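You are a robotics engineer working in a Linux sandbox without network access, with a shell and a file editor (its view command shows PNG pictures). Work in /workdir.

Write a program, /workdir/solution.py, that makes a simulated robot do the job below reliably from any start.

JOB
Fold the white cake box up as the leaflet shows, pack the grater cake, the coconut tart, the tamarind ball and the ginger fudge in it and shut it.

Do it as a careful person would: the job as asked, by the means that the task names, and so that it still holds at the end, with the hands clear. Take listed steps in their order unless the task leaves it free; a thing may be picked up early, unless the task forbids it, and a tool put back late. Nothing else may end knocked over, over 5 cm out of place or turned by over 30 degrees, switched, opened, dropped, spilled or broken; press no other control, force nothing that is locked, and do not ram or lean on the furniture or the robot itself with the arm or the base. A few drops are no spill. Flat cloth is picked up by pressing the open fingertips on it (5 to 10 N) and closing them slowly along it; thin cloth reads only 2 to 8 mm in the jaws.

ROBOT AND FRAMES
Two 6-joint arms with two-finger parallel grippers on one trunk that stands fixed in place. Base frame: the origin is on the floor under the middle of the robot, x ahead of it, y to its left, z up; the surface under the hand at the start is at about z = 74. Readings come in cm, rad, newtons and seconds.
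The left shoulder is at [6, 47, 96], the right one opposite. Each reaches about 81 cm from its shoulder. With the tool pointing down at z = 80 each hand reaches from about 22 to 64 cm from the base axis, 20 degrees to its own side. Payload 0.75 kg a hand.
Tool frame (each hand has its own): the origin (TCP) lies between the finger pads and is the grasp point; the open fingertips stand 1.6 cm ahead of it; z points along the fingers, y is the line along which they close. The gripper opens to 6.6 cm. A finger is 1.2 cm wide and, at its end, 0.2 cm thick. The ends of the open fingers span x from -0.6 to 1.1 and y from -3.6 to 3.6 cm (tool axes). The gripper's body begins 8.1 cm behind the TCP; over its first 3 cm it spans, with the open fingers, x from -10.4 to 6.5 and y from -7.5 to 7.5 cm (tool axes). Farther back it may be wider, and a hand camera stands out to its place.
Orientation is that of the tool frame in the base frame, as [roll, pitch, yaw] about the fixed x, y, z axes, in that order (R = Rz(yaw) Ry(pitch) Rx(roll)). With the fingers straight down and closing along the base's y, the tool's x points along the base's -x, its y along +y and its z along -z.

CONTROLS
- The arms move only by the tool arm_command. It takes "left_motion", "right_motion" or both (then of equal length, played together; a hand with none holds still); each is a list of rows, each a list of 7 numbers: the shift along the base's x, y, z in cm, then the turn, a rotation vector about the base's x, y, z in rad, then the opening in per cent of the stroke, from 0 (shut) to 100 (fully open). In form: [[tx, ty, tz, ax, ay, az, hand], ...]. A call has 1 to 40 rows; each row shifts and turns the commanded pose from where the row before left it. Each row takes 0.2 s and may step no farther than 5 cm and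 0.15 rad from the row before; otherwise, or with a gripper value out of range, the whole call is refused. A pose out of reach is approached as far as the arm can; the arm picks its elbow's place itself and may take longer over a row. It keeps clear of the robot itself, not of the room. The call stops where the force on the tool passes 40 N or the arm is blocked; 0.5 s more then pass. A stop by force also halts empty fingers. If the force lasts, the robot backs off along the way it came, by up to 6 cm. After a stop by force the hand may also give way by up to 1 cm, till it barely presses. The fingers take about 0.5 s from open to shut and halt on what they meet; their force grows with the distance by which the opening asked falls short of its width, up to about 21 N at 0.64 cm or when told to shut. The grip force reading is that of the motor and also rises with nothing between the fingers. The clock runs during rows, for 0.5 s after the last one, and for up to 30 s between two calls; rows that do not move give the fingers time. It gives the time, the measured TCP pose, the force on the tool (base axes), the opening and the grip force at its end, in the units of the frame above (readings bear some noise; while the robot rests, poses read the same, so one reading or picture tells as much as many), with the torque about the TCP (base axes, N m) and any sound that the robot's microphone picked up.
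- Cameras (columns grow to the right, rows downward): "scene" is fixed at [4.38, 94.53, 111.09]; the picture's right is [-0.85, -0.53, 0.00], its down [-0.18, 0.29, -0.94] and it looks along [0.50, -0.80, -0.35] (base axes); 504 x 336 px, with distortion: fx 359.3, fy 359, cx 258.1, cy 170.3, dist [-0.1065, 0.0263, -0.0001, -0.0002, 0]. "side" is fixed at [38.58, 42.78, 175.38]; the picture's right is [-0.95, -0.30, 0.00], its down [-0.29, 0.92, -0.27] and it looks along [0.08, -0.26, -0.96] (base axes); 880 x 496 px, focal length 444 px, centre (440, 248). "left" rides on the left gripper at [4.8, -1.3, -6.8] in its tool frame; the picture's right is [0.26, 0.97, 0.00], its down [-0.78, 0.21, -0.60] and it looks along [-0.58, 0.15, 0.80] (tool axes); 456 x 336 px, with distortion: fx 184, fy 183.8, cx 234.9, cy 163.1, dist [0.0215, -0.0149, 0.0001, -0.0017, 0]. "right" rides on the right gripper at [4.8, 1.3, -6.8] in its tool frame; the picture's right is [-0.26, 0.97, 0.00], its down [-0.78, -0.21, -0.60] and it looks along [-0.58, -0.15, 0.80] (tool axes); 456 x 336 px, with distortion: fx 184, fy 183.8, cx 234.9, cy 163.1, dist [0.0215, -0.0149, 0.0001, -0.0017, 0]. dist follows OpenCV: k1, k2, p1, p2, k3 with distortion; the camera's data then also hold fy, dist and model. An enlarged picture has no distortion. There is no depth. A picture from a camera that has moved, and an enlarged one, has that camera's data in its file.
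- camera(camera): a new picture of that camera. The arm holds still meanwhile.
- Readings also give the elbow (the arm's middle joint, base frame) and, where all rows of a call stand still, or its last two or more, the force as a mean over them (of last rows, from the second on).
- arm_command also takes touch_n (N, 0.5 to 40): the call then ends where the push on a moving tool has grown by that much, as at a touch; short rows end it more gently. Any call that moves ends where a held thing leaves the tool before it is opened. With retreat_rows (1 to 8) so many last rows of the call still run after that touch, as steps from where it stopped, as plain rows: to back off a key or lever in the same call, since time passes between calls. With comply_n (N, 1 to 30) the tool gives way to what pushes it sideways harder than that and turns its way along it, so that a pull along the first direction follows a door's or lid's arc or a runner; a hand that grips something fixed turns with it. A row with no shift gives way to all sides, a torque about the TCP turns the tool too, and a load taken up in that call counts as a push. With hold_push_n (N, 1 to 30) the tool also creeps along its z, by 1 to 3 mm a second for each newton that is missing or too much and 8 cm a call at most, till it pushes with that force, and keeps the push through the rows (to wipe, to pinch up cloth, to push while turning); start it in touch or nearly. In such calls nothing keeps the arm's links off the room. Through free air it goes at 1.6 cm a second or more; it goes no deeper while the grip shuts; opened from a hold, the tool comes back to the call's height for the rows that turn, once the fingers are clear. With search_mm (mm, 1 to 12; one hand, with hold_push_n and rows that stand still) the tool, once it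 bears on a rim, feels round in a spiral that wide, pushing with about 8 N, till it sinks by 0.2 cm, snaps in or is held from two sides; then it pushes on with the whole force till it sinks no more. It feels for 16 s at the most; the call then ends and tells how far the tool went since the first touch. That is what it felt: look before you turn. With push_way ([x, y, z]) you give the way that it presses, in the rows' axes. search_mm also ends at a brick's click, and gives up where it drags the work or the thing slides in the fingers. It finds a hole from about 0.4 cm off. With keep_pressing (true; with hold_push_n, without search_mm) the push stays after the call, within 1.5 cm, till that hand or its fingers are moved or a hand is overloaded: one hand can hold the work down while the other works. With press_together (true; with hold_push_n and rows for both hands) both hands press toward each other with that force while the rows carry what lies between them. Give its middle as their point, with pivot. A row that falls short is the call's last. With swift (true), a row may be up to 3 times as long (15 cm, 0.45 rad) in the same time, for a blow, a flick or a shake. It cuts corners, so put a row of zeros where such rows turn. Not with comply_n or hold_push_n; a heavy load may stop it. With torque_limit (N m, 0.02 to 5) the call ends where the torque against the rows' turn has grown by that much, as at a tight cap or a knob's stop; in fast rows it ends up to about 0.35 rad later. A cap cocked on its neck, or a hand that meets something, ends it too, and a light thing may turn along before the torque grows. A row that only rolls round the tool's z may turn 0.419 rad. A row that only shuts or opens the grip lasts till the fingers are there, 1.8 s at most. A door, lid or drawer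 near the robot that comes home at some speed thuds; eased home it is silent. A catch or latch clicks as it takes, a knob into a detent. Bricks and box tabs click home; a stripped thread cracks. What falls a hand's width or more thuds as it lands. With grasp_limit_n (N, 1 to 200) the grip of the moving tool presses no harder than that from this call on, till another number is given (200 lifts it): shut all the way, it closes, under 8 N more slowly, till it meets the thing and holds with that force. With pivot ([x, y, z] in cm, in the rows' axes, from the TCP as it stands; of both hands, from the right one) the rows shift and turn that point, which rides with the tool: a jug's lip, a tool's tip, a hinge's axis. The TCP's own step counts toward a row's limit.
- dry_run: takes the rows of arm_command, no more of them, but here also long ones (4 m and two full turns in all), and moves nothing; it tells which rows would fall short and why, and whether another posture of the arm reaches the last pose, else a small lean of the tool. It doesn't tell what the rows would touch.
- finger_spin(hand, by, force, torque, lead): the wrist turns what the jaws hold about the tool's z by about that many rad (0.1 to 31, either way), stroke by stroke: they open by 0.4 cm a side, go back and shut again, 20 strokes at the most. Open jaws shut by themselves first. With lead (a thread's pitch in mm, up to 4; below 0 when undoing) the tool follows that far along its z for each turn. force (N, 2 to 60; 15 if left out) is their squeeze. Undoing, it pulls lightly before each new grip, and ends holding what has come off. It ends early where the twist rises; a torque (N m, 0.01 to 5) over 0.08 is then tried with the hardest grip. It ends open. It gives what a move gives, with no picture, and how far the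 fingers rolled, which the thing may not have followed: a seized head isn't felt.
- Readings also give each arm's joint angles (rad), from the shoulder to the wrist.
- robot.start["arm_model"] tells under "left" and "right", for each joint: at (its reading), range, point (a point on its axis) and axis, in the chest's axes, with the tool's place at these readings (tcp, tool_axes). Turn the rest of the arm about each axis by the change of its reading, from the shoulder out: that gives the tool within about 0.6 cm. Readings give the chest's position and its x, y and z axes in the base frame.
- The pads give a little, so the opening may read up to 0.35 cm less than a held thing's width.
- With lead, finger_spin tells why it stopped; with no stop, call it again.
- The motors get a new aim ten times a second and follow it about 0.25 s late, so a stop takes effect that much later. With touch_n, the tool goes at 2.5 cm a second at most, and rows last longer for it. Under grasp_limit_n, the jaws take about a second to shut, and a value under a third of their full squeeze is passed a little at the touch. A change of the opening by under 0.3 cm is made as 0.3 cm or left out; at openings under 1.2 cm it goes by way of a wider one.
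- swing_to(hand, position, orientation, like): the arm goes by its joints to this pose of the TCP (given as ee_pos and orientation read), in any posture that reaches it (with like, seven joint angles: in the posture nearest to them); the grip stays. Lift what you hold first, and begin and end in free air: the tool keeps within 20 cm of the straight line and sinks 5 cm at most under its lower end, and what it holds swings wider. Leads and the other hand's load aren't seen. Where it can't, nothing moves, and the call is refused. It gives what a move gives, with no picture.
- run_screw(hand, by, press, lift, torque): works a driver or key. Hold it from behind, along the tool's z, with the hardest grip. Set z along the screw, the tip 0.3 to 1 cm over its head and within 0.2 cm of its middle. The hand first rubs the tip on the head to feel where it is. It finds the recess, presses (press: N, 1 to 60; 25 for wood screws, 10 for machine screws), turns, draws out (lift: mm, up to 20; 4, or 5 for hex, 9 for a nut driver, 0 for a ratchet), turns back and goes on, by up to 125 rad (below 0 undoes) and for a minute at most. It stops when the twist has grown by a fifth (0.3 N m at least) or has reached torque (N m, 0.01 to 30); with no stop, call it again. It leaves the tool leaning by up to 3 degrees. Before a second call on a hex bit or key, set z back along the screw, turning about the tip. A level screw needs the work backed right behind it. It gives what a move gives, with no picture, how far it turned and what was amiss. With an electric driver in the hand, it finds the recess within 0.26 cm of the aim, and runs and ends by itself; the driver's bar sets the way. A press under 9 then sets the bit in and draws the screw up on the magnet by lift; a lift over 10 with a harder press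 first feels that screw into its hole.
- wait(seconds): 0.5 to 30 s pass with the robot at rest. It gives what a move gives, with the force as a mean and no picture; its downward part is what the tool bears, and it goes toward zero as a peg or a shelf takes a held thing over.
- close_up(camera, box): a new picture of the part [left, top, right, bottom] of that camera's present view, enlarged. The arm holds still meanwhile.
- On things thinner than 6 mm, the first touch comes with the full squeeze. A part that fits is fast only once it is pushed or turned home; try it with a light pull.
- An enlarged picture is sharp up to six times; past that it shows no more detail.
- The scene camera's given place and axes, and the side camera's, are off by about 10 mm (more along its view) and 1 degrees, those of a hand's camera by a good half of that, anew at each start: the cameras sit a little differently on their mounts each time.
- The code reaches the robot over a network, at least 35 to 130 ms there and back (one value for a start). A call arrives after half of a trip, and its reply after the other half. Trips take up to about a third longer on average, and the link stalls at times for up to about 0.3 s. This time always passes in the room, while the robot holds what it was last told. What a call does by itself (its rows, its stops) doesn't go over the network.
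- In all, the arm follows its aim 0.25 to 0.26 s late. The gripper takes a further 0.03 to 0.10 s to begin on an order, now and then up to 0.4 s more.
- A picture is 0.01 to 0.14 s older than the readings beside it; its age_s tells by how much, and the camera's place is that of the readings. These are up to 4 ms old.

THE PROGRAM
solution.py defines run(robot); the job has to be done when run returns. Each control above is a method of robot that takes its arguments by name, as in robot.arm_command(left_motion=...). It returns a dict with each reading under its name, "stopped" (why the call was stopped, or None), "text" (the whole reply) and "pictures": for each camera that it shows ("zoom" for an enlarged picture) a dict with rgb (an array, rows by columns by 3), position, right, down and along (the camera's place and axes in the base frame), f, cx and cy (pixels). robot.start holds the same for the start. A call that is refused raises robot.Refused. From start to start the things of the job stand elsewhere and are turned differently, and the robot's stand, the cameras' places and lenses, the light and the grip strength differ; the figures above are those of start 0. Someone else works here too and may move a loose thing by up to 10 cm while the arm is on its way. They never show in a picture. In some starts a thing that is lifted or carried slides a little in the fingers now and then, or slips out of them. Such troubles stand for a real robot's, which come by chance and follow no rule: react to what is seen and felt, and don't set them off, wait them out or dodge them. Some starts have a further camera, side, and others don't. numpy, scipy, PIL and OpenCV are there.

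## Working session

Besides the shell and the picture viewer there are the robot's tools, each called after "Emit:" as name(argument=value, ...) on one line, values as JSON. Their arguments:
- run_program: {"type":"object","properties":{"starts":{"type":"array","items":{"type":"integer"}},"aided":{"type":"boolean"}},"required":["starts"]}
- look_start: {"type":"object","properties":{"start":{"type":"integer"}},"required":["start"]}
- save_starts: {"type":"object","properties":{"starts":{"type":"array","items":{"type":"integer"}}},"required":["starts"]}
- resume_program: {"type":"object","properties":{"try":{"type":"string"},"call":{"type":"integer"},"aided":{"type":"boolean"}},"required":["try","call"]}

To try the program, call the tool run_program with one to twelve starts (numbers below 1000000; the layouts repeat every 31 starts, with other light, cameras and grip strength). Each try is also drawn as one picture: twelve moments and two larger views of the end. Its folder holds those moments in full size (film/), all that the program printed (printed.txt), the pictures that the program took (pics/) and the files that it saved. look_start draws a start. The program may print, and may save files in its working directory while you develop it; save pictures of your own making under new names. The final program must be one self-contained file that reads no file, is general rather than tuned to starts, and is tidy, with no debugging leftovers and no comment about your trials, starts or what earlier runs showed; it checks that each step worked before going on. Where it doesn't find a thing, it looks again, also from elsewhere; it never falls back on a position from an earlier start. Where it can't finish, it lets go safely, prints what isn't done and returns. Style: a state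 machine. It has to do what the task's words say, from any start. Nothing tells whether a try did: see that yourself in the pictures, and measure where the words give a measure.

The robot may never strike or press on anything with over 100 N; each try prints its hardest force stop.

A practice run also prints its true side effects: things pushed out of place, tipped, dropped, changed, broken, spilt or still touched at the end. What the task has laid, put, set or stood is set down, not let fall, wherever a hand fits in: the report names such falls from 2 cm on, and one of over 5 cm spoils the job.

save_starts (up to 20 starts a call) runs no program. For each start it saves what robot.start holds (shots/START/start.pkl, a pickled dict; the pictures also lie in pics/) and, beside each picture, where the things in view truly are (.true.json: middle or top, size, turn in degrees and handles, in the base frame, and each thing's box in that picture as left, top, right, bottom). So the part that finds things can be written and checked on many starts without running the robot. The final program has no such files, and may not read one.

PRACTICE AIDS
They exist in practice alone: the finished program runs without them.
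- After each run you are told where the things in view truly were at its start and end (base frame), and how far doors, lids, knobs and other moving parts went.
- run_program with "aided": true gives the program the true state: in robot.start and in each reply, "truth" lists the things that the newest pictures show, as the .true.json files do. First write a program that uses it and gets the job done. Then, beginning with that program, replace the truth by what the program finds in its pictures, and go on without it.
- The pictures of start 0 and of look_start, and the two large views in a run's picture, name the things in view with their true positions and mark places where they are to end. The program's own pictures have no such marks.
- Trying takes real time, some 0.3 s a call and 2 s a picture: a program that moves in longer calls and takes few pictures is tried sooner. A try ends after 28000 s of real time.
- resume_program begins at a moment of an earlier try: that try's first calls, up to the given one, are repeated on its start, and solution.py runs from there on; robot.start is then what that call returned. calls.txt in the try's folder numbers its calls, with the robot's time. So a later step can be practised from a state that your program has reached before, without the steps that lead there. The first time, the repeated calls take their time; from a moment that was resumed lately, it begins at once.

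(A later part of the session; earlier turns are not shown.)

View /workdir/view/a.png

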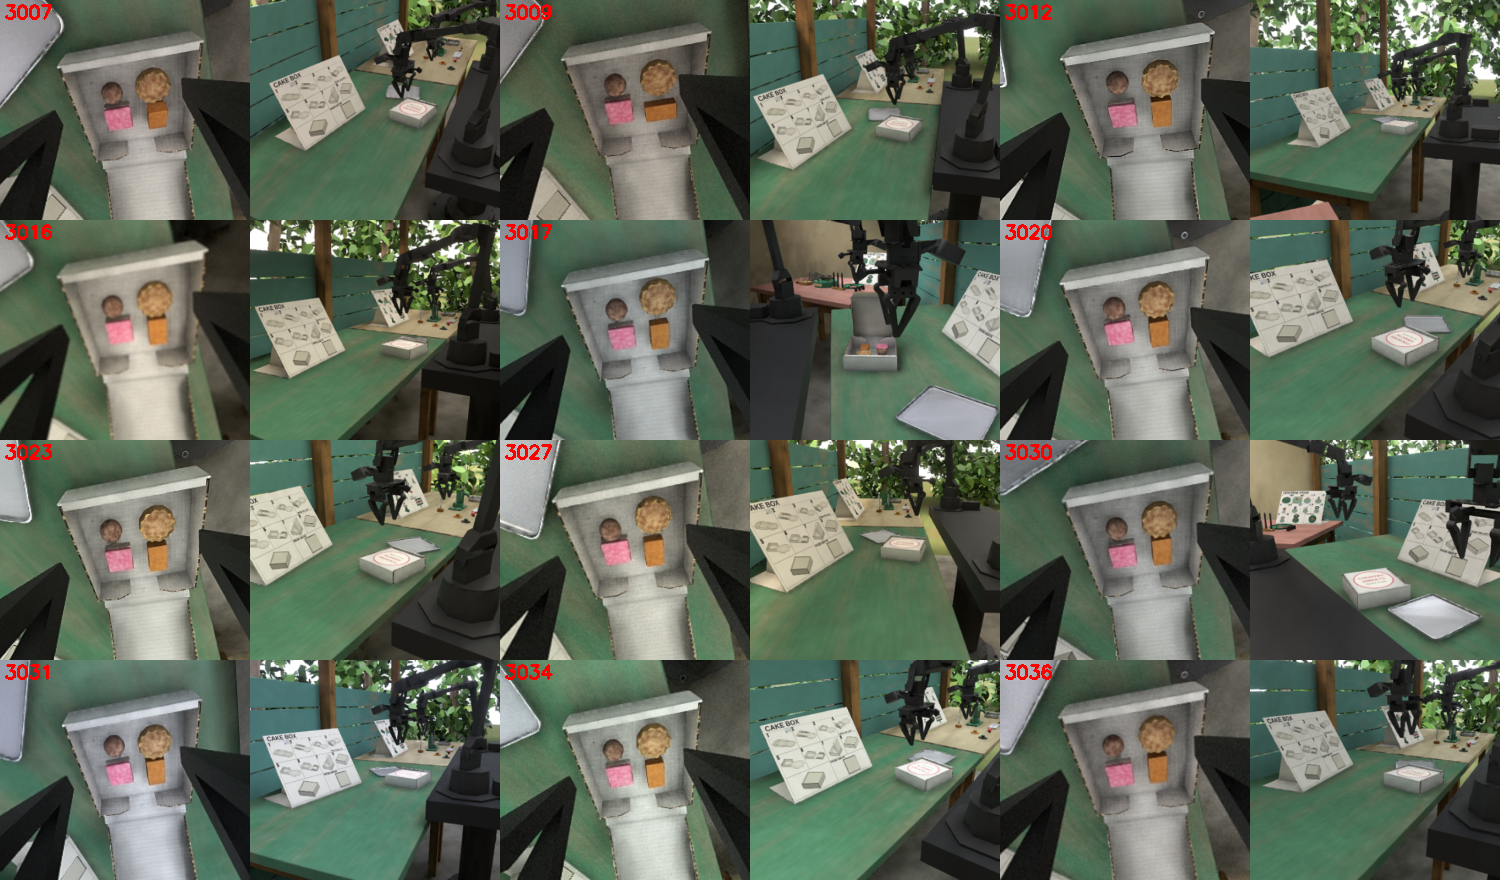

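```bash
cd /workdir && cat src/job.py
```

```text
# ---------------------------------------------------------------- the job

SIDES = ('right side', 'left side')
BACK_EARS, FRONT_EARS = ('left back ear', 'right back ear'), ('right front ear', 'left front ear')
WINGS = ('right lid wing', 'left lid wing')
CLOSED = 174

# How the front and the lid may stand after a step: name -> (angle, doubt)
ROLLED = {'front wall': (89.5, 1.5), 'wall top': (78, 5), 'inner wall': (101, 5)}
FRONTS = [ROLLED] + [{name: (angle, 9) for name, angle in zip(FRONT, angles)}
                     for angles in ((2, 5, 9), (47, 5, 8), (42, 38, 12), (15, 52, 12), (50, 58, 42))]
SHUT = {'back wall': (88, 2), 'lid': (94, 3), 'lid flap': (85, 2)}
AJAR = {'back wall': (86, 3), 'lid': (80, 4), 'lid flap': (88, 8)}
LIDS = [SHUT, AJAR] + [{'back wall': (wall, 9), 'lid': (lid, 9), 'lid flap': (55, 9)} for wall, lid in ((35, 12), (48, 32), (50, 55))]


class Job(Bench):
    """The states of the job. Each one ends with a look, so that what follows rests on what has really come about."""

    def __init__(self, robot):
        super().__init__(robot)
        self.done, self.tries, self.lost = set(), Counter(), None
        self.tray, self.home, self.sweets, self.grasp = None, None, {}, None

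    # ------------------------------------------------------------ getting ready

    def find_blank(self):
        views, self.first = self.first, None
        if not views:
            self.withdraw(self.right)
            for y in (18, 36):
                self.left.fly((np.array([40., y + 8 * CHANCE.random(), 104]), yawed(CHANCE.uniform(-30, 30)) @ HANGING, STROKE), 28)
                views = (views or []) + [self.photo('left')]
            views += [self.photo(view.name) for view in self.fixed]
        if self.tracker.find_blank(views) and self.tracker.share > .72:
            self.room.find_leaflet(views)
            self.room.find_table(views)
            if self.room.foot is not None:
                self.done.add('found')

    def calibrate(self, hand, spots):
        """Learn the errors of an arm's joints from pictures of the blank in unlike postures, less one if they disagree."""
        tracker, used, views, agreed = self.tracker, [hand.q], [], True
        known = tracker.box, tracker.errors, tracker.P.copy()
        for x, y, distance in spots:
            def worth(pose, q):
                return min(np.linalg.norm((q - other) * [1, 1, 1, 1, 1, .4]) for other in used) - .25 * np.abs(q - hand.q).max()
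            if self.watch(hand, self.box.at(x, y), distance, worth):
                used.append(hand.q)
                views.append(self.photo(hand.name))
                if tracker.learn(views[-1:]) < .7:
                    agreed = False
                    self.peer()
                elif not self.tray:
                    self.room.find_table(views[-1:])
        if not agreed and len(views) > 2:
            tracker.learn(max(combinations(views, len(views) - 1), key=partial(tracker.learn, known=known)), known)

    def learn_left(self):
        self.withdraw(self.right)
        self.look()
        self.calibrate(self.left, ((0, 6, 24), (0, -8, 17), (0, 22, 17), (0, 2, 15), (0, 12, 20), (0, -4, 22)))
        self.done.add('left learnt')

    def learn_right(self):
        self.withdraw(self.left)
        self.calibrate(self.right, ((0, -12, 26), (0, -12, 17), (0, -8, 21), (0, -15, 15), (0, -10, 18)))
        self.withdraw(self.right)
        self.done.add('right learnt')

    def draw_blank(self, spot, goal):
        """Draw the flat blank over the table by a spot on one of its small panels."""
        def way(box, *variant):
            return slide_way(box.at(*spot, CARD), goal + CARD * UP, *variant)
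        poses, _ = self.approach(self.left, way, self.presses(self.left, self.box.at(*spot)))
        self.slide(self.left, poses, 5)
        self.expect(self.box.drawn(spot, goal), slide=1.5, turn=4)
        self.look()

    def lift_lid(self):
        """Bend the lid up a little, so that pressing on it will raise the front of the blank."""
        left, length = self.left, DEPTH['lid'] + DEPTH['lid flap']
        self.withdraw(left)
        self.hold_down(self.right, 'inner wall', 0, -16.5, 13)
        poses, _ = self.approach(left, lid_way, swayed((0, -10, 10), .01))
        cut = Section(*self.box.crease('lid'))
        left.reach(poses[1])
        left.press(3, 6)
        left.push([(left.p + cut.axes @ [2.3, 0, 0], None, None, 12)], 1.5)
        angles = (0, 4, 9, 16, 25, 35, 47, 58)
        for a, b in zip(angles, angles[1:]):
            step = cut.place(polar(b, length)) - cut.place(polar(a, length))
            left.push([(left.p + step, None, None, 5)], 4, cut.point - cut.place(polar((a + b) / 2)))
        left.move([(left.p + cut.axes @ [-6, 0, -4], None, None, 5), (left.p + cut.axes @ [-10, 0, -3], None, None)])
        self.expect(slide=.6, turn=2, folds={'lid': (14, 10), 'lid flap': (2, 5)})
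        self.withdraw(self.right)
        self.look()

    def take_front(self):
        """Press the lid down so that the front rises, and take its edge with the right hand."""
        left, right = self.left, self.right
        self.hold_down(left, 'lid', 0, 25, 5)
        self.lifted, rise = True, self.box.folds['lid']
        tipped = self.box.folded({'lid': 0}).tipped('lid', rise * .35)
        self.expect(tipped, slide=.5, folds={'lid': (rise * .55, 4), 'back wall': (-2, 3)})
        self.look()
        poses, _ = self.approach(right, front_way, swayed())
        right.reach(poses[1], .3)
        right.reach(poses[2], .3)
        right.move(poses[3:4])
        self.busy = {right}
        left.shift(10 * UP)
        self.expect(self.box.level(), slide=.6, turn=2,
                    folds={'lid': (10, 5), 'front wall': (5, 5), 'wall top': (11, 8), 'inner wall': (18, 10)})
        if right.width < .1:
            raise Setback('the front edge was missed')
        self.look()
        self.grasp = self.box.axes.T @ (right.tip - self.box.origin)

    holding_front = property(lambda self: self.right in self.busy and .08 < self.right.width < 1.2 and self.grasp is not None)

    def front_at(self, box, rows, lean=0.):
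        """The right hand's pose that holds the front edge of a box."""
        R = spin(box.axes[:, 0] * np.radians(lean)) @ self.right.R
        return box.at(*self.grasp) - TIP * R[:, 2], R, None, rows

    def ramp(self):
        """Raise the front of the blank till the edges of the sides stand clear of the table."""
        flat = self.box.level().folded({'lid': 0, 'back wall': 0})
        ramp = flat.tipped('lid', 17)
        self.right.move([self.front_at(ramp, 9)])
        self.lifted = True
        self.expect(ramp, slide=1, turn=2, bend=3,
                    folds={'lid': (16, 5), 'back wall': (0, 4), 'wall top': (6, 5), 'inner wall': (21, 5)})
        self.look()

    def turn_up(self, name, alongs, top):
        """Catch a panel's raised edge between the left fingers, roll it up and press it over so far that it springs back upright."""
        left, right = self.left, self.right

        def flat(box):
            return box.level().folded({'lid': 0, 'back wall': 0})

        def way(box, *variant):
            return catch_way(box, flat(box), name, top, *variant)
        variants = {(along, sway, end, flip): .02 * k + abs(sway) * .002 + abs(sway - end) * .003 + abs(end) * .001
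                    for k, along in enumerate(alongs) for sway, flip in swayed() if sway > -30 for end in {sway, 0}}
        poses, _ = self.approach(left, way, variants)
        left.move(poses[1:2])
        left.reach(poses[2])
        left.move(poses[3:4])
        if left.width < .1:
            raise Setback('the %s was missed' % name)
        down = flat(self.box)
        self.move({left: [(*poses[4][:3], 10)], **({right: [self.front_at(down, 10)]} if self.lifted else {})})
        self.lifted = False
        left.push(poses[5:8], 4)
        left.move(poses[8:10])
        if poses[11:]:
            left.press(8, 5)
            left.push(poses[10:12], 8)
            left.push(poses[11:13], 9)
            left.push(poses[13:14] + [stay(6)], 11, keep_pressing=True)
            self.call('wait', seconds=8)
        left.move(poses[14:] or poses[10:])
        ears = {ear: (-16, 11) for ear in PANELS if PANELS[ear][0] == name}
        held = {'wall top': (12, 5), 'inner wall': (32, 5), **ears} if name in SIDES else {}
        self.expect(down, slide=.7, turn=2, bend=2, folds={name: (.6 * top - 3, 28), 'lid': (8, 6), 'back wall': (0, 3), **held})
        self.look()

    def raise_side(self, name):
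        """The left side is taken farther back, as the gripper's body then points toward the hand that holds the front."""
        if self.box.folds[name] < 35:
            self.ramp()
        self.turn_up(name, (-2, -.5) if name == 'right side' else (0, 1.5), 170)

    def turn_ear(self, name):
        left = self.left

        def way(box, *variant):
            return ear_way(box, name, 163, *variant)
        variants = {(sway, end, flip): (abs(sway) + abs(sway - end) + abs(end)) * .002
                    for sway, end, flip in product((0, 15, -15), (0, 15, -15), (False, True))}
        poses, _ = self.approach(left, way, variants)
        left.reach(poses[1], .25)
        left.move(poses[2:3])
        if left.width < .1:
            raise Setback('the %s was missed' % name)
        left.move(poses[3:13] + [stay(8)])
        left.move(poses[13:])
        left.shift(-.7 * UP, rows=3)
        left.let_go(3, 8)
        self.expect(slide=.5, turn=2, bend=2, folds={name: (80, 28)})
        self.look()

    def soften_back(self):
        """Bend the back crease once, since a fresh one is stiffer than the lid's and would not rise before it."""
        left, right = self.left, self.right
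        self.hold_down(left, 'back wall', 0, 12.4, 10, {(self.box.yaw - 90 + turn, lean, flip): abs(turn) * .003 + abs(lean - 20) * .003
                                                        for turn in (0, -20, 20) for lean in (12, 20, 28) for flip in (False, True)})
        flat = self.box
        arc = [self.front_at(flat.tipped('back wall', angle), 2, angle / 3.5) for angle in np.linspace(0, 48, 8)]
        arc = [pose for pose in arc if right.kin.margin(right.kin.posture(*pose[:2]), *pose[:2]) > 0]
        right.move(arc[1:] + [stay(5)])
        right.move(arc[-2::-1])
        left.shift(10 * UP)
        self.busy.discard(left)
        self.done.add('back softened')
        self.expect(slide=.7, turn=2, bend=3, folds={'back wall': (8, 7), 'lid': (8, 6)})
        self.look()

    def release_front(self):
        self.right.let_go(4, 5)
        self.grasp = None
        self.withdraw(self.right)
        self.expect(slide=.5, turn=2, folds={'wall top': (6, 6), 'inner wall': (12, 10)})
        self.look()

    # ------------------------------------------------------------ the front

    def carry(self, goal):
        """Slide the box to a new stand by its left side."""
        left = self.left
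        self.withdraw(self.right)

        def way(box, *variant):
            return carry_way(box, goal, *variant)
        variants = {(along, sway, flip): abs(along - 3) * .01 + abs(sway) * .003
                    for along in (3, 0) for sway, flip in swayed(SWAYS[:5])}
        poses, _ = self.approach(left, way, variants)
        left.reach(poses[1], .3)
        left.move(poses[2:])
        left.reach(poses[3], .3)
        left.let_go(3.5, 8)
        self.expect(self.box.stood(*goal.origin[:2], goal.yaw), slide=1, turn=4, bend=2)
        self.look()

    def stand_off(self):
        """Bring the left hand over the lid, where it leaves the front to the right hand."""
        self.busy.discard(self.left)
        self.left.fly((self.box.at(0, 14, self.headroom + 7), self.left.R, STROKE), self.headroom)

    def turn_front_ear(self, name):
        """Turn an ear in while the right hand keeps the front wall flat under it."""
        side, yaw = np.sign(PANELS[name][3][1][0]), self.box.yaw
        self.stand_off()
        variants = {(yaw + 88 - 12 * side + turn, lean, flip): abs(turn) * .003 + abs(lean - 38) * .01 + .05 * flip
                    for turn in (0, -15, 15) for lean in (32, 38, 44) for flip in (False, True)}
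        self.hold_down(self.right, 'front wall', -5.7 if side > 0 else 6.7, -12.8, 8, variants)
        self.turn_ear(name)
        self.stand_off()
        self.busy.discard(self.right)
        self.right.shift(8 * UP)

    def lift_front(self):
        """Scoop up the flat front with the right hand while the left one holds the base."""
        right = self.right
        self.withdraw(right)
        self.hold_down(self.left, 'base', 0, 4.5, 12, self.presses(self.left, self.box.at(0, 4.5), leans=(10, 20, 28)))
        poses, _ = self.approach(right, scoop_way, swayed())
        right.reach(poses[1], .3)
        right.press(3, 6)
        right.push([(right.p + self.box.axes @ [0, 2.4, 0], None, None, 10)], 1.5)
        right.move(poses[2:-2] + [stay(8)])
        right.move(poses[-2:])
        self.busy.clear()
        self.left.shift(12 * UP)
        self.withdraw(right)
        self.expect(slide=.5, turn=2, bend=4, folds={'front wall': (45, 12)})
        self.look()

    def roll_front(self):
        """Raise the front wall, roll its top and the inner wall over the ears and click the tabs home."""
        left = self.left
        self.withdraw(self.right)
        poses, variant = self.approach(left, roll_way, swayed(SWAYS[:5]))
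        left.reach(poses[1], .3)
        left.move(poses[2:5])
        left.push(poses[5:], 4)
        self.busy, cut = {left}, Section(*self.box.crease('front wall'), *variant)
        left.move(hand_over_way(cut, cut.where(left, MIDDLE)))
        self.expect(self.box.stood(*self.box.at(0, 1.9)[:2], self.box.yaw), slide=1, turn=3,
                    folds={'front wall': (78, 10), 'wall top': (66, 8), 'inner wall': (28, 12)})
        self.look()
        if self.box.folds['front wall'] < 60:
            raise Setback('the front wall fell back')
        cut = Section(*self.box.crease('front wall'), *variant)
        poses = tuck_way(cut, cut.where(left, INNER)[0])
        for part in (poses[:4], poses[4:5], poses[5:7], poses[7:]):
            left.move(part)
        left.reach(poses[-1], .4)
        self.clicks = 0
        for _ in range(3):
            left.move(rock_way(cut, (0, 11)))
            if left.width < .55:
                raise Setback('the inner wall slipped away')
            left.push(rock_way(cut, (0, -14)), 6)
            if self.clicks >= 2:
                break
        left.move([(None, None, 3.5, 3), (left.p + 8 * UP, None, None, 3)])
        self.busy.clear()
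        self.expect(slide=.7, turn=2, bend=3)
        self.look(outcomes=[ROLLED] if self.clicks >= 2 else FRONTS)

    def seat_front(self):
        """Press on the rolled wall's top, so that its tabs sit fully in their slots."""
        for x in (0, 4.5, -4.5):
            self.hold_down(self.left, 'wall top', x, -13.95, 15, {(self.box.yaw - 90, 0, flip): 0 for flip in (False, True)})
            self.lift_off(self.left)
            if self.clicks >= 2:
                break
        self.look(outcomes=[ROLLED] if self.clicks >= 2 else FRONTS)
        if self.rolled:
            self.settled = {'wall top': (86, 1), 'inner wall': (93, 1), **dict.fromkeys(FRONT[:1] + FRONT_EARS + SIDES, (89.7, .3))}
            self.done.add('front seated')

    rolled = property(lambda self: self.box.folds['front wall'] > 82 and sum(self.box.folds[name] for name in FRONT) > 250)

    # ------------------------------------------------------------ the lid

    def hold_box(self):
        if self.right not in self.busy:
            self.stand_off()
            self.hold_down(self.right, 'base', 0, -2, 11)

    def raise_wing(self, name):
        self.hold_box()
        self.turn_up(name, (24, 22), 174)

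    def raise_flap(self, name):
        """Fold the flap up, but not for good: its spring against the front wall is what will hold the lid shut."""
        self.hold_box()
        self.turn_up(name, (0, -3, 3), 122)

    def stand_wall(self):
        """Raise the back wall by the lid with the left hand; gives the variant of its way."""
        left = self.left

        def way(box, *variant):
            return wall_way(box, *variant) + lower_way(box, *variant)
        poses, variant = self.approach(left, way, swayed((0, -8, 8, -15, 15, -25, 25), .005))
        left.move(poses[1:2])
        left.reach(poses[2], .3)
        left.move(poses[3:10])
        self.busy.add(left)
        self.expect(slide=.6, turn=2, folds={'back wall': (87, 8), 'lid': (max(30, self.box.folds['lid']), 10)})
        self.peer()
        return variant

    def raise_back(self):
        self.hold_box()
        poses = wall_way(self.box, *self.stand_wall())
        if self.box.folds['back wall'] > 78:
            self.done.add('back raised')
        self.left.move(poses[-2:4:-1] + [above(poses[0], 3)])
        self.busy.clear()
        self.lift_off(self.right)
        self.expect(slide=.6, turn=2, folds={'back wall': (36, 4), 'lid': (10, 4)})
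        self.look()

    def shut(self):
        """Bring the lid down with the left hand while the right one stops the box and tucks the flap in."""
        left, right = self.left, self.right
        variants = {(turn, lean, flip): abs(turn) * .03 + abs(lean - 48) * .01 + .1 * flip
                    for turn in (0, -8, 8) for lean in (48, 42, 54) for flip in (False, True)}
        self.withdraw(left)
        tucks, stop = self.approach(right, stop_way, variants)
        right.move(tucks[1:2])
        right.reach(tucks[2], .3)
        variant = self.stand_wall()
        left.move(lower_way(self.box, *variant)[:4])
        self.expect(slide=.6, turn=2, folds={'back wall': (88, 2), 'lid': (max(61, self.box.folds['lid']), 6), 'lid flap': (60, 6)})
        self.peer()
        if self.box.folds['back wall'] < 78 or self.box.closure < 138:
            raise Setback('the lid did not come down as it should')
        for _ in range(3):
            self.tuck_flap(lower_way(self.box, *variant), stop_way(self.box, *stop))
            if self.box.closure > CLOSED:
                break
        left.shift(self.box.axes @ [0, 8, 10])
        self.busy.clear()
        self.withdraw(right)
        self.expect(slide=.6, turn=2)
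        self.look(outcomes=LIDS)

    def tuck_flap(self, lowers, tucks):
        """Turn the flap of the half open lid in over the front wall, and press the lid home."""
        left, right = self.left, self.right
        right.move(tucks[3:5])
        right.move(tucks[5:9])
        self.move({left: lowers[4:], right: tucks[9:11]})
        right.move(tucks[11:])
        left.press(12, 12)
        self.expect(slide=.6, turn=2)
        self.peer(outcomes=(SHUT, AJAR))

    # ------------------------------------------------------------ tray and sweets

    def glance(self, view=None):
        """Note the sweets that the right hand's camera shows well; gives those and the picture."""
        view = view or self.photo('right')
        if not self.tray:
            self.room.find_table([view])
        found = find_sweets(view, self.room, TABLE + .35)
        self.sweets.update(found)
        return found, view

    def hover(self, spot, distance, jitter):
        right = self.right
        self.withdraw(self.left)
        spot = spot + np.r_[CHANCE.uniform(-jitter, jitter, 2), 0]
        self.watch(right, spot, distance,
                   lambda pose, q: -pose[1][2, 2] - .1 * np.abs(q - right.q).max() + .04 * jitter * CHANCE.random())

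    def spot_tray(self, sweets, view):
        views = [view] + [self.photo(view.name) for view in self.fixed]
        near, yaw, turn = (*self.tray, 36) if self.tray else (np.median([place for place, _ in sweets.values()], axis=0), 0, 90)
        *tray, fit = find_tray(views, near, yaw, 12, turn)
        if fit < .22:
            raise Setback('the tray was not found')
        self.tray = tray

    def survey(self):
        self.hover(self.tray[0] if self.tray else np.array([50, -7, TABLE]), 27, 3 * max(self.tries['survey'], 1))
        sweets, view = self.glance()
        if not self.tray and len(sweets) < 3:
            raise Setback('the sweets were not found')
        self.spot_tray(sweets, view)

    def move_tray(self, goal):
        """Slide the tray by a fingertip set in its middle."""
        right = self.right

        def way(_, *variant):
            return slide_way(self.tray[0] + TRAY_FLOOR * UP, goal + TRAY_FLOOR * UP, *variant)
        self.withdraw(self.left)
        poses, _ = self.approach(right, way, self.presses(right, self.tray[0]), lambda: self.spot_tray(*self.glance()))
        self.home = self.home or self.tray
        self.slide(right, poses, 8)
        self.tray, self.sweets = (goal, self.tray[1]), {}
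        self.survey()
        self.withdraw(right)

    def seek(self, name):
        """Look for a sweet on the tray, in the box, between the two and round about."""
        for share, jitter in ((0, 2), (1, 2), (.5, 3), (0, 12), (1, 12), (.5, 18)):
            self.hover(self.tray[0] + share * (self.box.origin - self.tray[0]), 27, jitter)
            if name in self.glance()[0]:
                return

    def crowding(self, name, pose):
        """By how much the open fingers round a sweet lack room beside the others and the box's walls."""
        p, R, opening = pose
        tips = p + np.outer([-.5, .5], R[:, 1] * opening)
        walls = np.abs(np.abs((tips - self.box.origin) @ self.box.axes)[:, :2].max(1) - 8.3)
        others = [np.linalg.norm((tips - place)[:, :2], axis=1) - 2.4 for other, (place, _) in self.sweets.items() if other != name]
        return max(0, 1.2 - np.min([walls] + others))

    def pack(self, name):
        right = self.right

        def way(box, *variant):
            return pack_way(box, name, *self.sweets[name], *variant)

        def look():
            if name not in self.glance()[0]:
                raise Setback('the %s is not where it was' % name)

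        def cost(heading, turn, lean, flip):
            pick = way(self.box, heading, turn, lean, flip)[2]
            return (lean + abs(turn)) * .004 + abs(heading - 50) * .0005 + .2 * self.crowding(name, pick) + .08 * (pick[2] - 5.6)
        self.withdraw(self.left)
        variants = {variant: cost(*variant) for variant in product(range(-70, 171, 30), (0, -12), (0, 10, 16, 21, 26), (False, True))}
        poses, variant = self.approach(right, way, variants, look)
        right.reach(poses[1], .25)
        seen = find_sweets(self.photo('right'), self.room, TABLE + .35).get(name, self.sweets[name])
        if self.tries[name] < 4 and np.linalg.norm(pack_way(self.box, name, *seen, *variant)[1][0] - poses[1][0]) > 1.1:
            raise Setback('the %s has been moved' % name)
        right.move([(*poses[2], 4)])
        if right.p[2] > poses[2][0][2] + 1.3:
            raise Setback('the fingers came down on something')
        right.grip(0, 6, grasp_limit_n=3)
        right.grip(0, 3, grasp_limit_n=5)
        try:
            self.bring(name, lambda box: way(box, *variant))
        except Setback:
            if right.width > 1.2:
                right.move([above((right.p, None, 0), max(0, poses[3][0][2] - right.p[2])), poses[3], (*poses[2][:2], 0)], laden=True)
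            raise

    def bring(self, name, way):
        """Take the sweet in the right hand to its spot in the box, and set it down."""
        right = self.right

        def carry(poses):
            right.move(poses, laden=True)
            if right.width < 1.2:
                raise Setback('the %s is not in the hand' % name)
        carry(way(self.box)[3:5])
        self.look()
        poses = way(self.box)
        if right.kin.follow(right.q, poses[4:])[1] < -.05:
            raise Setback('the box is out of reach')
        carry(poses[4:6])
        carry([(*poses[6], 4)])
        right.grip(right.width + .9, 5)
        right.shift(9 * UP)
        self.sweets[name] = self.box.at(*SPOTS[name], CARD), 0
        self.done.add(name)

    def overhang(self, name):
        """How far a sweet reaches toward the box's walls past the room that the lid's wings and flap need."""
        place, yaw = self.sweets[name]
        x, y, _ = ((SWEETS[name][0] @ yawed(yaw).T + place - self.box.origin) @ self.box.axes).T
        return max(np.abs(x).max() - 7.1, -7.1 - y.min(), y.max() - 8.6)

    def check_packing(self):
        """See that each sweet lies well inside the box, measured in a picture that shows both."""
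        self.sweets, overhangs = {}, {}
        for jitter in (0, 4, 4):
            if len(overhangs) < len(SPOTS):
                self.hover(self.box.origin, 23, jitter)
                found, _ = self.glance(self.look(self.right)[-1])
                overhangs.update({name: self.overhang(name) for name in found})
        for name in SPOTS:
            if name not in self.sweets:
                self.seek(name)
            if name not in self.sweets:
                print('The %s was set down in the box, but shows neither there nor elsewhere.' % name)
            elif overhangs.get(name, self.overhang(name) - 1) > .7 * (self.tries['check_packing'] - 1):
                self.done.discard(name)
        if self.done >= set(SPOTS):
            self.done.add('packed')
```

```bash
cd /workdir && cat src/ways.py | sed -n 1,217p
```

```text
# ---------------------------------------------------------------- ways of the hands

OUTER, MIDDLE, INNER = 1, 0, -1
FRONT = ('front wall', 'wall top', 'inner wall')
OVERLAP, HOLD = 1.8, 2.8
SPOTS = {'grater cake': (3.1, 2.2), 'coconut tart': (-3, -2.9), 'tamarind ball': (3.2, -3), 'ginger fudge': (-3.1, 3.2)}
SWAYS = (0, -10, 10, -20, 20, -30, 30)


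class Section:
    """Hand poses in a cut across a crease. A point is (out from the crease, up); a lean tips the hand outward,
    a sway tips it along the crease, and a flip rolls it half round."""

    def __init__(self, point, axes, sway=0, flip=False):
        self.point, self.axes, self.sway, self.flip = point, axes, sway, flip

    def place(self, point):
        return self.point + self.axes @ [-point[0], 0, point[1]]

    def at(self, point, lean=0, opening=0, finger=OUTER, rows=1):
        """The pose that puts one fingertip, or the middle between both, at a point."""
        (c, s), (cos, sin) = polar(lean), polar(self.sway)
        across = self.axes @ [c, 0, s]
        R = frame(self.axes @ [cos * s, sin, -cos * c], across) @ (FLIP if self.flip else np.eye(3))
        return self.place(point) + finger * across * opening / 2 - TIP * R[:, 2], R, opening, rows

    def pinch(self, angle, radius, opening=0, rows=1, height=CARD / 2):
        """The pose of fingers astride a panel folded by an angle, their tips at a radius from the crease."""
        return self.at(polar(angle, radius) + [0, height], 90 - angle, opening, MIDDLE, rows)

    def local(self, place):
        return ((place - self.point) @ self.axes)[::2] * [-1, 1]

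    def where(self, hand, finger=OUTER):
        across = hand.R[:, 1] * np.sign(hand.R[:, 1] @ self.axes[:, 0])
        return self.local(hand.tip - finger * across * hand.width / 2)


def above(pose, height):
    return (pose[0] + height * UP, *pose[1:3])


def stay(rows):
    return None, None, None, rows


def swayed(sways=SWAYS, cost=.003):
    return {(sway, flip): abs(sway) * cost for sway in sways for flip in (False, True)}


def pointing(spot, heading, lean, flip, opening=0.):
    """Both fingertips level at a spot, the fingers pointing down and toward a heading."""
    return Section(spot, yawed(heading - 90), lean, flip).at((0, 0), 0, opening, MIDDLE)


def press_way(spot, heading, lean, flip):
    pose = pointing(spot, heading, lean, flip)
    return [above(pose, 7), above(pose, 1.2), pose]


def slide_way(spot, goal, *variant):
    pose = pointing(spot, *variant)
    return [above(pose, 8), above(pose, 1), pointing(goal, *variant)]


def lid_way(box, sway, flip):
    """Up to the far edge of the flat lid with the open fingers, and round with that edge."""
    cut, length = Section(*box.crease('lid'), sway, flip), DEPTH['lid'] + DEPTH['lid flap']
    return [cut.at(point, 20, STROKE) for point in ((length + 1, 7), (length + .8, .3), polar(58, length))]


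def front_way(box, sway, flip):
    """Under the raised front edge of the blank, and shut on it."""
    edge = box.at(-4, -18.87, CARD / 2, 'inner wall')
    cut, height = Section(np.r_[edge[:2], TABLE], yawed(box.yaw + 90), sway, flip), edge[2] - TABLE
    z = max(.7, height - 2.6)
    out = .5 - (height - z) * np.tan(np.radians(40))
    return [cut.at((out + 2.5, z + 4), 40, STROKE), cut.at((out + 2.5, z), 40, STROKE), cut.at((out, z), 40, STROKE),
            cut.at((out - .4, z + 1), 40, 0, rows=8), cut.at((out, z + 10), 40, 0)]


def catch_way(box, down, name, top, along, sway, end_sway, flip):
    """Astride a panel's raised edge, shut on it, and round with it about its crease, which by then lies as in `down`."""
    angle, depth, radius = box.folds[name], DEPTH[name], DEPTH[name] - OVERLAP
    cut, lean = Section(*box.crease(name, along), sway, flip), np.clip(75 - angle, 10, 25)
    back = polar(90 - lean)
    under = polar(angle, depth) + [0, CARD / 2] + polar(-lean, np.interp(angle, (20, 60), (.6, 1.5))) - (depth - radius + .2) * back
    under += max(0, TABLE + .5 - cut.place(under)[2]) * np.array([.1, 1])
    way = [cut.at(point, lean, STROKE) for point in (under + 6 * back + [.7, 0], under + [.7, 0], under)]
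    way.append(cut.pinch(90 - lean, radius, rows=12))
    for a in (86, 98, 110, min(top, 122), 100 if top > 122 else 70):
        cut = Section(*down.crease(name, along), np.interp(a, (70, 98), (sway, end_sway)), flip)
        way.append(cut.pinch(a, radius, height=.3))
    return way + (flatten_way(cut, depth, top) if top > 122 else [cut.pinch(70, r, 3.5, 3) for r in (radius, radius + 9)])


def flatten_way(cut, depth, top):
    """The inner finger goes to stand on the card, while the outer one sweeps a standing panel over and lets it rise."""
    def span(point, rows=4):
        d = point - np.array([-5.1, CARD])
        return cut.at(point, -np.degrees(np.arctan2(d[1], d[0])), min(np.linalg.norm(d), STROKE), rows=rows)
    radius = depth - 1.15
    way = [(*above(span((.7, radius - .4)), .6), 10), span((-1.2, radius - .6))]
    way += [span(polar(angle, radius + .1) + [0, CARD], 5) for angle in (144, 152, top)]
    return way + [cut.at(point, 0, 4, rows=4) for point in (polar(130, depth - .6), (1.2, depth - .5), (1.2, 10))]


def ear_way(box, name, top, sway, end_sway, flip):
    """Astride a standing ear from above, shut on it, round about its upright crease and back to square."""
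    side, end = np.sign(PANELS[name][3][1])
    corner, angle = box.at(side * 8.15, end * 8.33, CARD / 2), box.folds[name]
    slant = np.clip(88 - box.folds[PANELS[name][0]], 0, 10)
    up = box.axes @ np.insert(polar(90 - slant) * [side, 1], 1, 0)

    def pose(a, height, opening, rows=1):
        along, (c, s) = spin(up * np.radians(a) * side * end) @ box.axes[:, 1] * end, polar(np.interp(a, (20, 90), (sway, end_sway)))
        R = frame(s * along - c * up, np.cross(up, along)) @ (FLIP if flip else np.eye(3))
        return corner + up * height + along * np.interp(a, (30, 120), (4., 4.4)) - TIP * R[:, 2], R, opening, rows
    wide = np.interp(angle, (70, 100), (4.5, 3))
    way = [pose(angle, 9, wide), pose(angle, 2.9, wide), pose(angle, 2.9, 0, 6)]
    return way + [pose(a, 2.9, 0, 2) for a in (*np.linspace(angle, top, 11)[1:], *np.linspace(top, 95, 4)[1:])]


def carry_way(box, goal, along, sway, flip):
    """Astride the left side wall, shut on it, and on with it to a new stand."""
    here, there = (Section(*b.crease('left side', along), sway, flip) for b in (box, goal))
    angle = np.clip(box.folds['left side'], 80, 95)
    return [here.pinch(angle, 9, 3.5), here.pinch(angle, 2.6, 3.5), here.pinch(angle, 2.6, rows=6), there.pinch(angle, 2.6, rows=10)]


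def scoop_way(box, sway, flip):
    """Under the edge of the flat front with the open fingers, up with it, and back. A bent front is propped up by its wall."""
    cut, length = Section(*box.crease('front wall'), sway, flip), 10.2
    if box.folds['wall top'] + box.folds['inner wall'] > 40:
        out = max(cut.local(box.at(0, -18.87, 0, 'inner wall'))[0], 5.2) + 2
        points = [(out + 2, 8), (out, .4), (4.6, .6)] + [polar(a, 4.1) + [.2, 0] for a in (20, 35, 50, 70, 92)]
        return [cut.at(point, 48, rows=3) for point in points + [(6, 5), (12, 11.5)]]
    points = [(length + 1.7, 7), (length + 1.7, .4)] + [polar(a, length) - polar(48, .9) for a in (9, 15, 25, 35, 47)]
    points += [polar(58, 9), polar(73, 8.4), polar(88, 7.8), polar(98, 7.5), (8, 6.5), (12, 11.5)]
    return [cut.at(point, 42, 6.5, rows=2) for point in points]


def roll_way(box, sway, flip):
    """Astride the inner wall, shut on it, up with the front wall and on over the top."""
    cut = Section(*box.crease('front wall'), sway, flip)
    point = cut.local(box.at(0, PANELS['inner wall'][1][1] - HOLD, CARD / 2, 'inner wall'))
    finger = np.clip(sum(box.folds[name] for name in FRONT), 68, 135)
    way = [cut.at(point + polar(finger, d), 90 - finger, w, MIDDLE, n) for d, w, n in ((7, 5, 1), (0, 5, 1), (0, 0, 8))]
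    for wall, inner in ((60, 78), (74, 90), (84, 104), (92, 118), (98, 131), (102, 143), (104, 154)):
        point = polar(wall, DEPTH['front wall']) + polar(inner, DEPTH['wall top'] + HOLD) + [0, CARD / 2]
        way.append(cut.at(point, 90 - max(inner, finger), 0, MIDDLE, 2))
    return way


def hand_over_way(cut, pinched):
    """From the pinch on the rolled-over inner wall: the outer finger keeps it down while the other comes out from under it."""
    hinge = pinched - polar(154, HOLD)
    return [cut.at(hinge + polar(angle, HOLD) + [0, .4], lean, opening, OUTER, rows) for angle, lean, opening, rows in
            ((163, -50, 1.2, 3), (170, -30, 3, 5), (176, -10, 4, 3), (180, 14, 4, 5), (180, 14, 0, 12), (180, 0, 0, 4))]


def tuck_way(cut, out):
    """The inner finger stays on the inner wall, the outer one steps over the front wall, and both go down astride."""
    way = [cut.at((out, z), lean, opening, INNER, rows) for z, lean, opening, rows in
           ((5.6, -32, 0, 6), (5.6, -32, 5.5, 16), (5.5, -15, 5.5, 4), (5.5, 18, 5.5, 7))]
    return way + [cut.at((.2, z), lean, opening, OUTER, 5) for z, lean, opening in
                  ((3.7, 22, 3.6), (3.4, 14, 3), (2.9, 4, 2.6), (2.2, 0, 3), (1, 0, 3))]


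def rock_way(cut, leans):
    """Shut on the doubled front wall and rock, which lifts the tabs over the base and then pulls them into their slots."""
    return [(*cut.at((.25, 1), lean, 1.)[:2], 0, 6) for lean in leans]


def pack_way(box, name, place, yaw, heading, turn, lean, flip):
    """Astride a sweet, up with it, over the box's wall and down; the hand keeps its lean, so the sweet stays level."""
    def grasp(spot, toward, opening):
        p, R, *_ = pointing(spot + 1.3 * UP, toward, lean, flip)
        return p + .6 * R[:, 2], R, opening
    solid = SWEETS[name][0]
    heading += wrapped(4 * (yaw - heading)) / 4 * (len(solid) == 8)
    width = np.ptp(solid @ yawed(heading - yaw)[:, 1])
    pick, held = (grasp(place, heading, opening) for opening in (min(width + 2.6, STROKE), 0))
    put, free = (grasp(box.at(*SPOTS[name], CARD + .3), box.yaw + 90 + turn, opening) for opening in (0, width + .9))
    return [above(pick, 8), above(pick, 2.4), pick, above(held, 8), above(put, 7.5), above(put, 2), put, free, above(free, 9)]


def wall_way(box, sway, flip):
    """Under the far end of the lid with shut fingers, and up and along it till the back wall stands."""
    cut = Section(*box.crease('back wall'), sway, flip)
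    low = np.clip(cut.local(box.crease('lid flap')[0])[1] - 1.6, .5, 3.5)
    points = [((26, 9), 46), ((25.5, low + 1.5), 46), ((23.3, low), 46), ((20, low), 46), ((19, 3.7), 50),
              ((13, 9), 55), ((7.8, 9.3), 55), ((3.9, 8.5), 55), ((1.6, 7.4), 55), ((-1.8, 7.3), 47)]
    return [cut.at(point, lean, rows=3) for point, lean in points]


def lower_way(box, sway, flip):
    """On from the standing wall: one finger bears down on the lid while the other stands behind the wall."""
    cut = Section(*box.crease('back wall'), sway, flip)

    def fork(lid, behind, rows):
        ahead = STROKE * polar(35)[0] - behind
        return cut.at((-ahead, 5.2 + ahead / np.tan(np.radians(lid))), 35, STROKE, INNER, rows)
    return [cut.at((-4.2, 8.3), 40, rows=4), fork(53, 2.1, 8), fork(58, 1.3, 4), fork(64, .6, 5), fork(80, .6, 8), fork(87, .6, 6)]


def stop_way(box, turn, lean, flip):
    """The right hand's way: behind the front wall as a stop, then up to the lid's flap, in with it, and away."""
    def on_flap(lid, flap, radius):
        return box.folded({'back wall': 88, 'lid': lid, 'lid flap': flap}).at(0, 29.86 + radius, -.45, 'lid flap')
    lid, flap = np.clip(box.closure - 89, 60, 64) if box.closure < 163 else 77, min(box.folds['lid flap'], 70)
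    spots = [box.at(0, y, z) for y, z in ((-13, 9), (-11, 4), (-9.2, 4), (-14, 4.5), (-14, 11.5))]
    spots += [on_flap(lid + sag, angle, 2.7) for sag, angle in ((0, flap - 35), (0, flap), (1, 85), (2, 114))]
    spots += [on_flap(80, 118, 2.1), on_flap(84, 110, 1.5), box.at(0, -12, 9)]
    return [(*pointing(spot, box.yaw + 90 + turn, lean, flip, 3)[:3], rows) for spot, rows in zip(spots, [4] * 9 + [8, 6, 4])]
```

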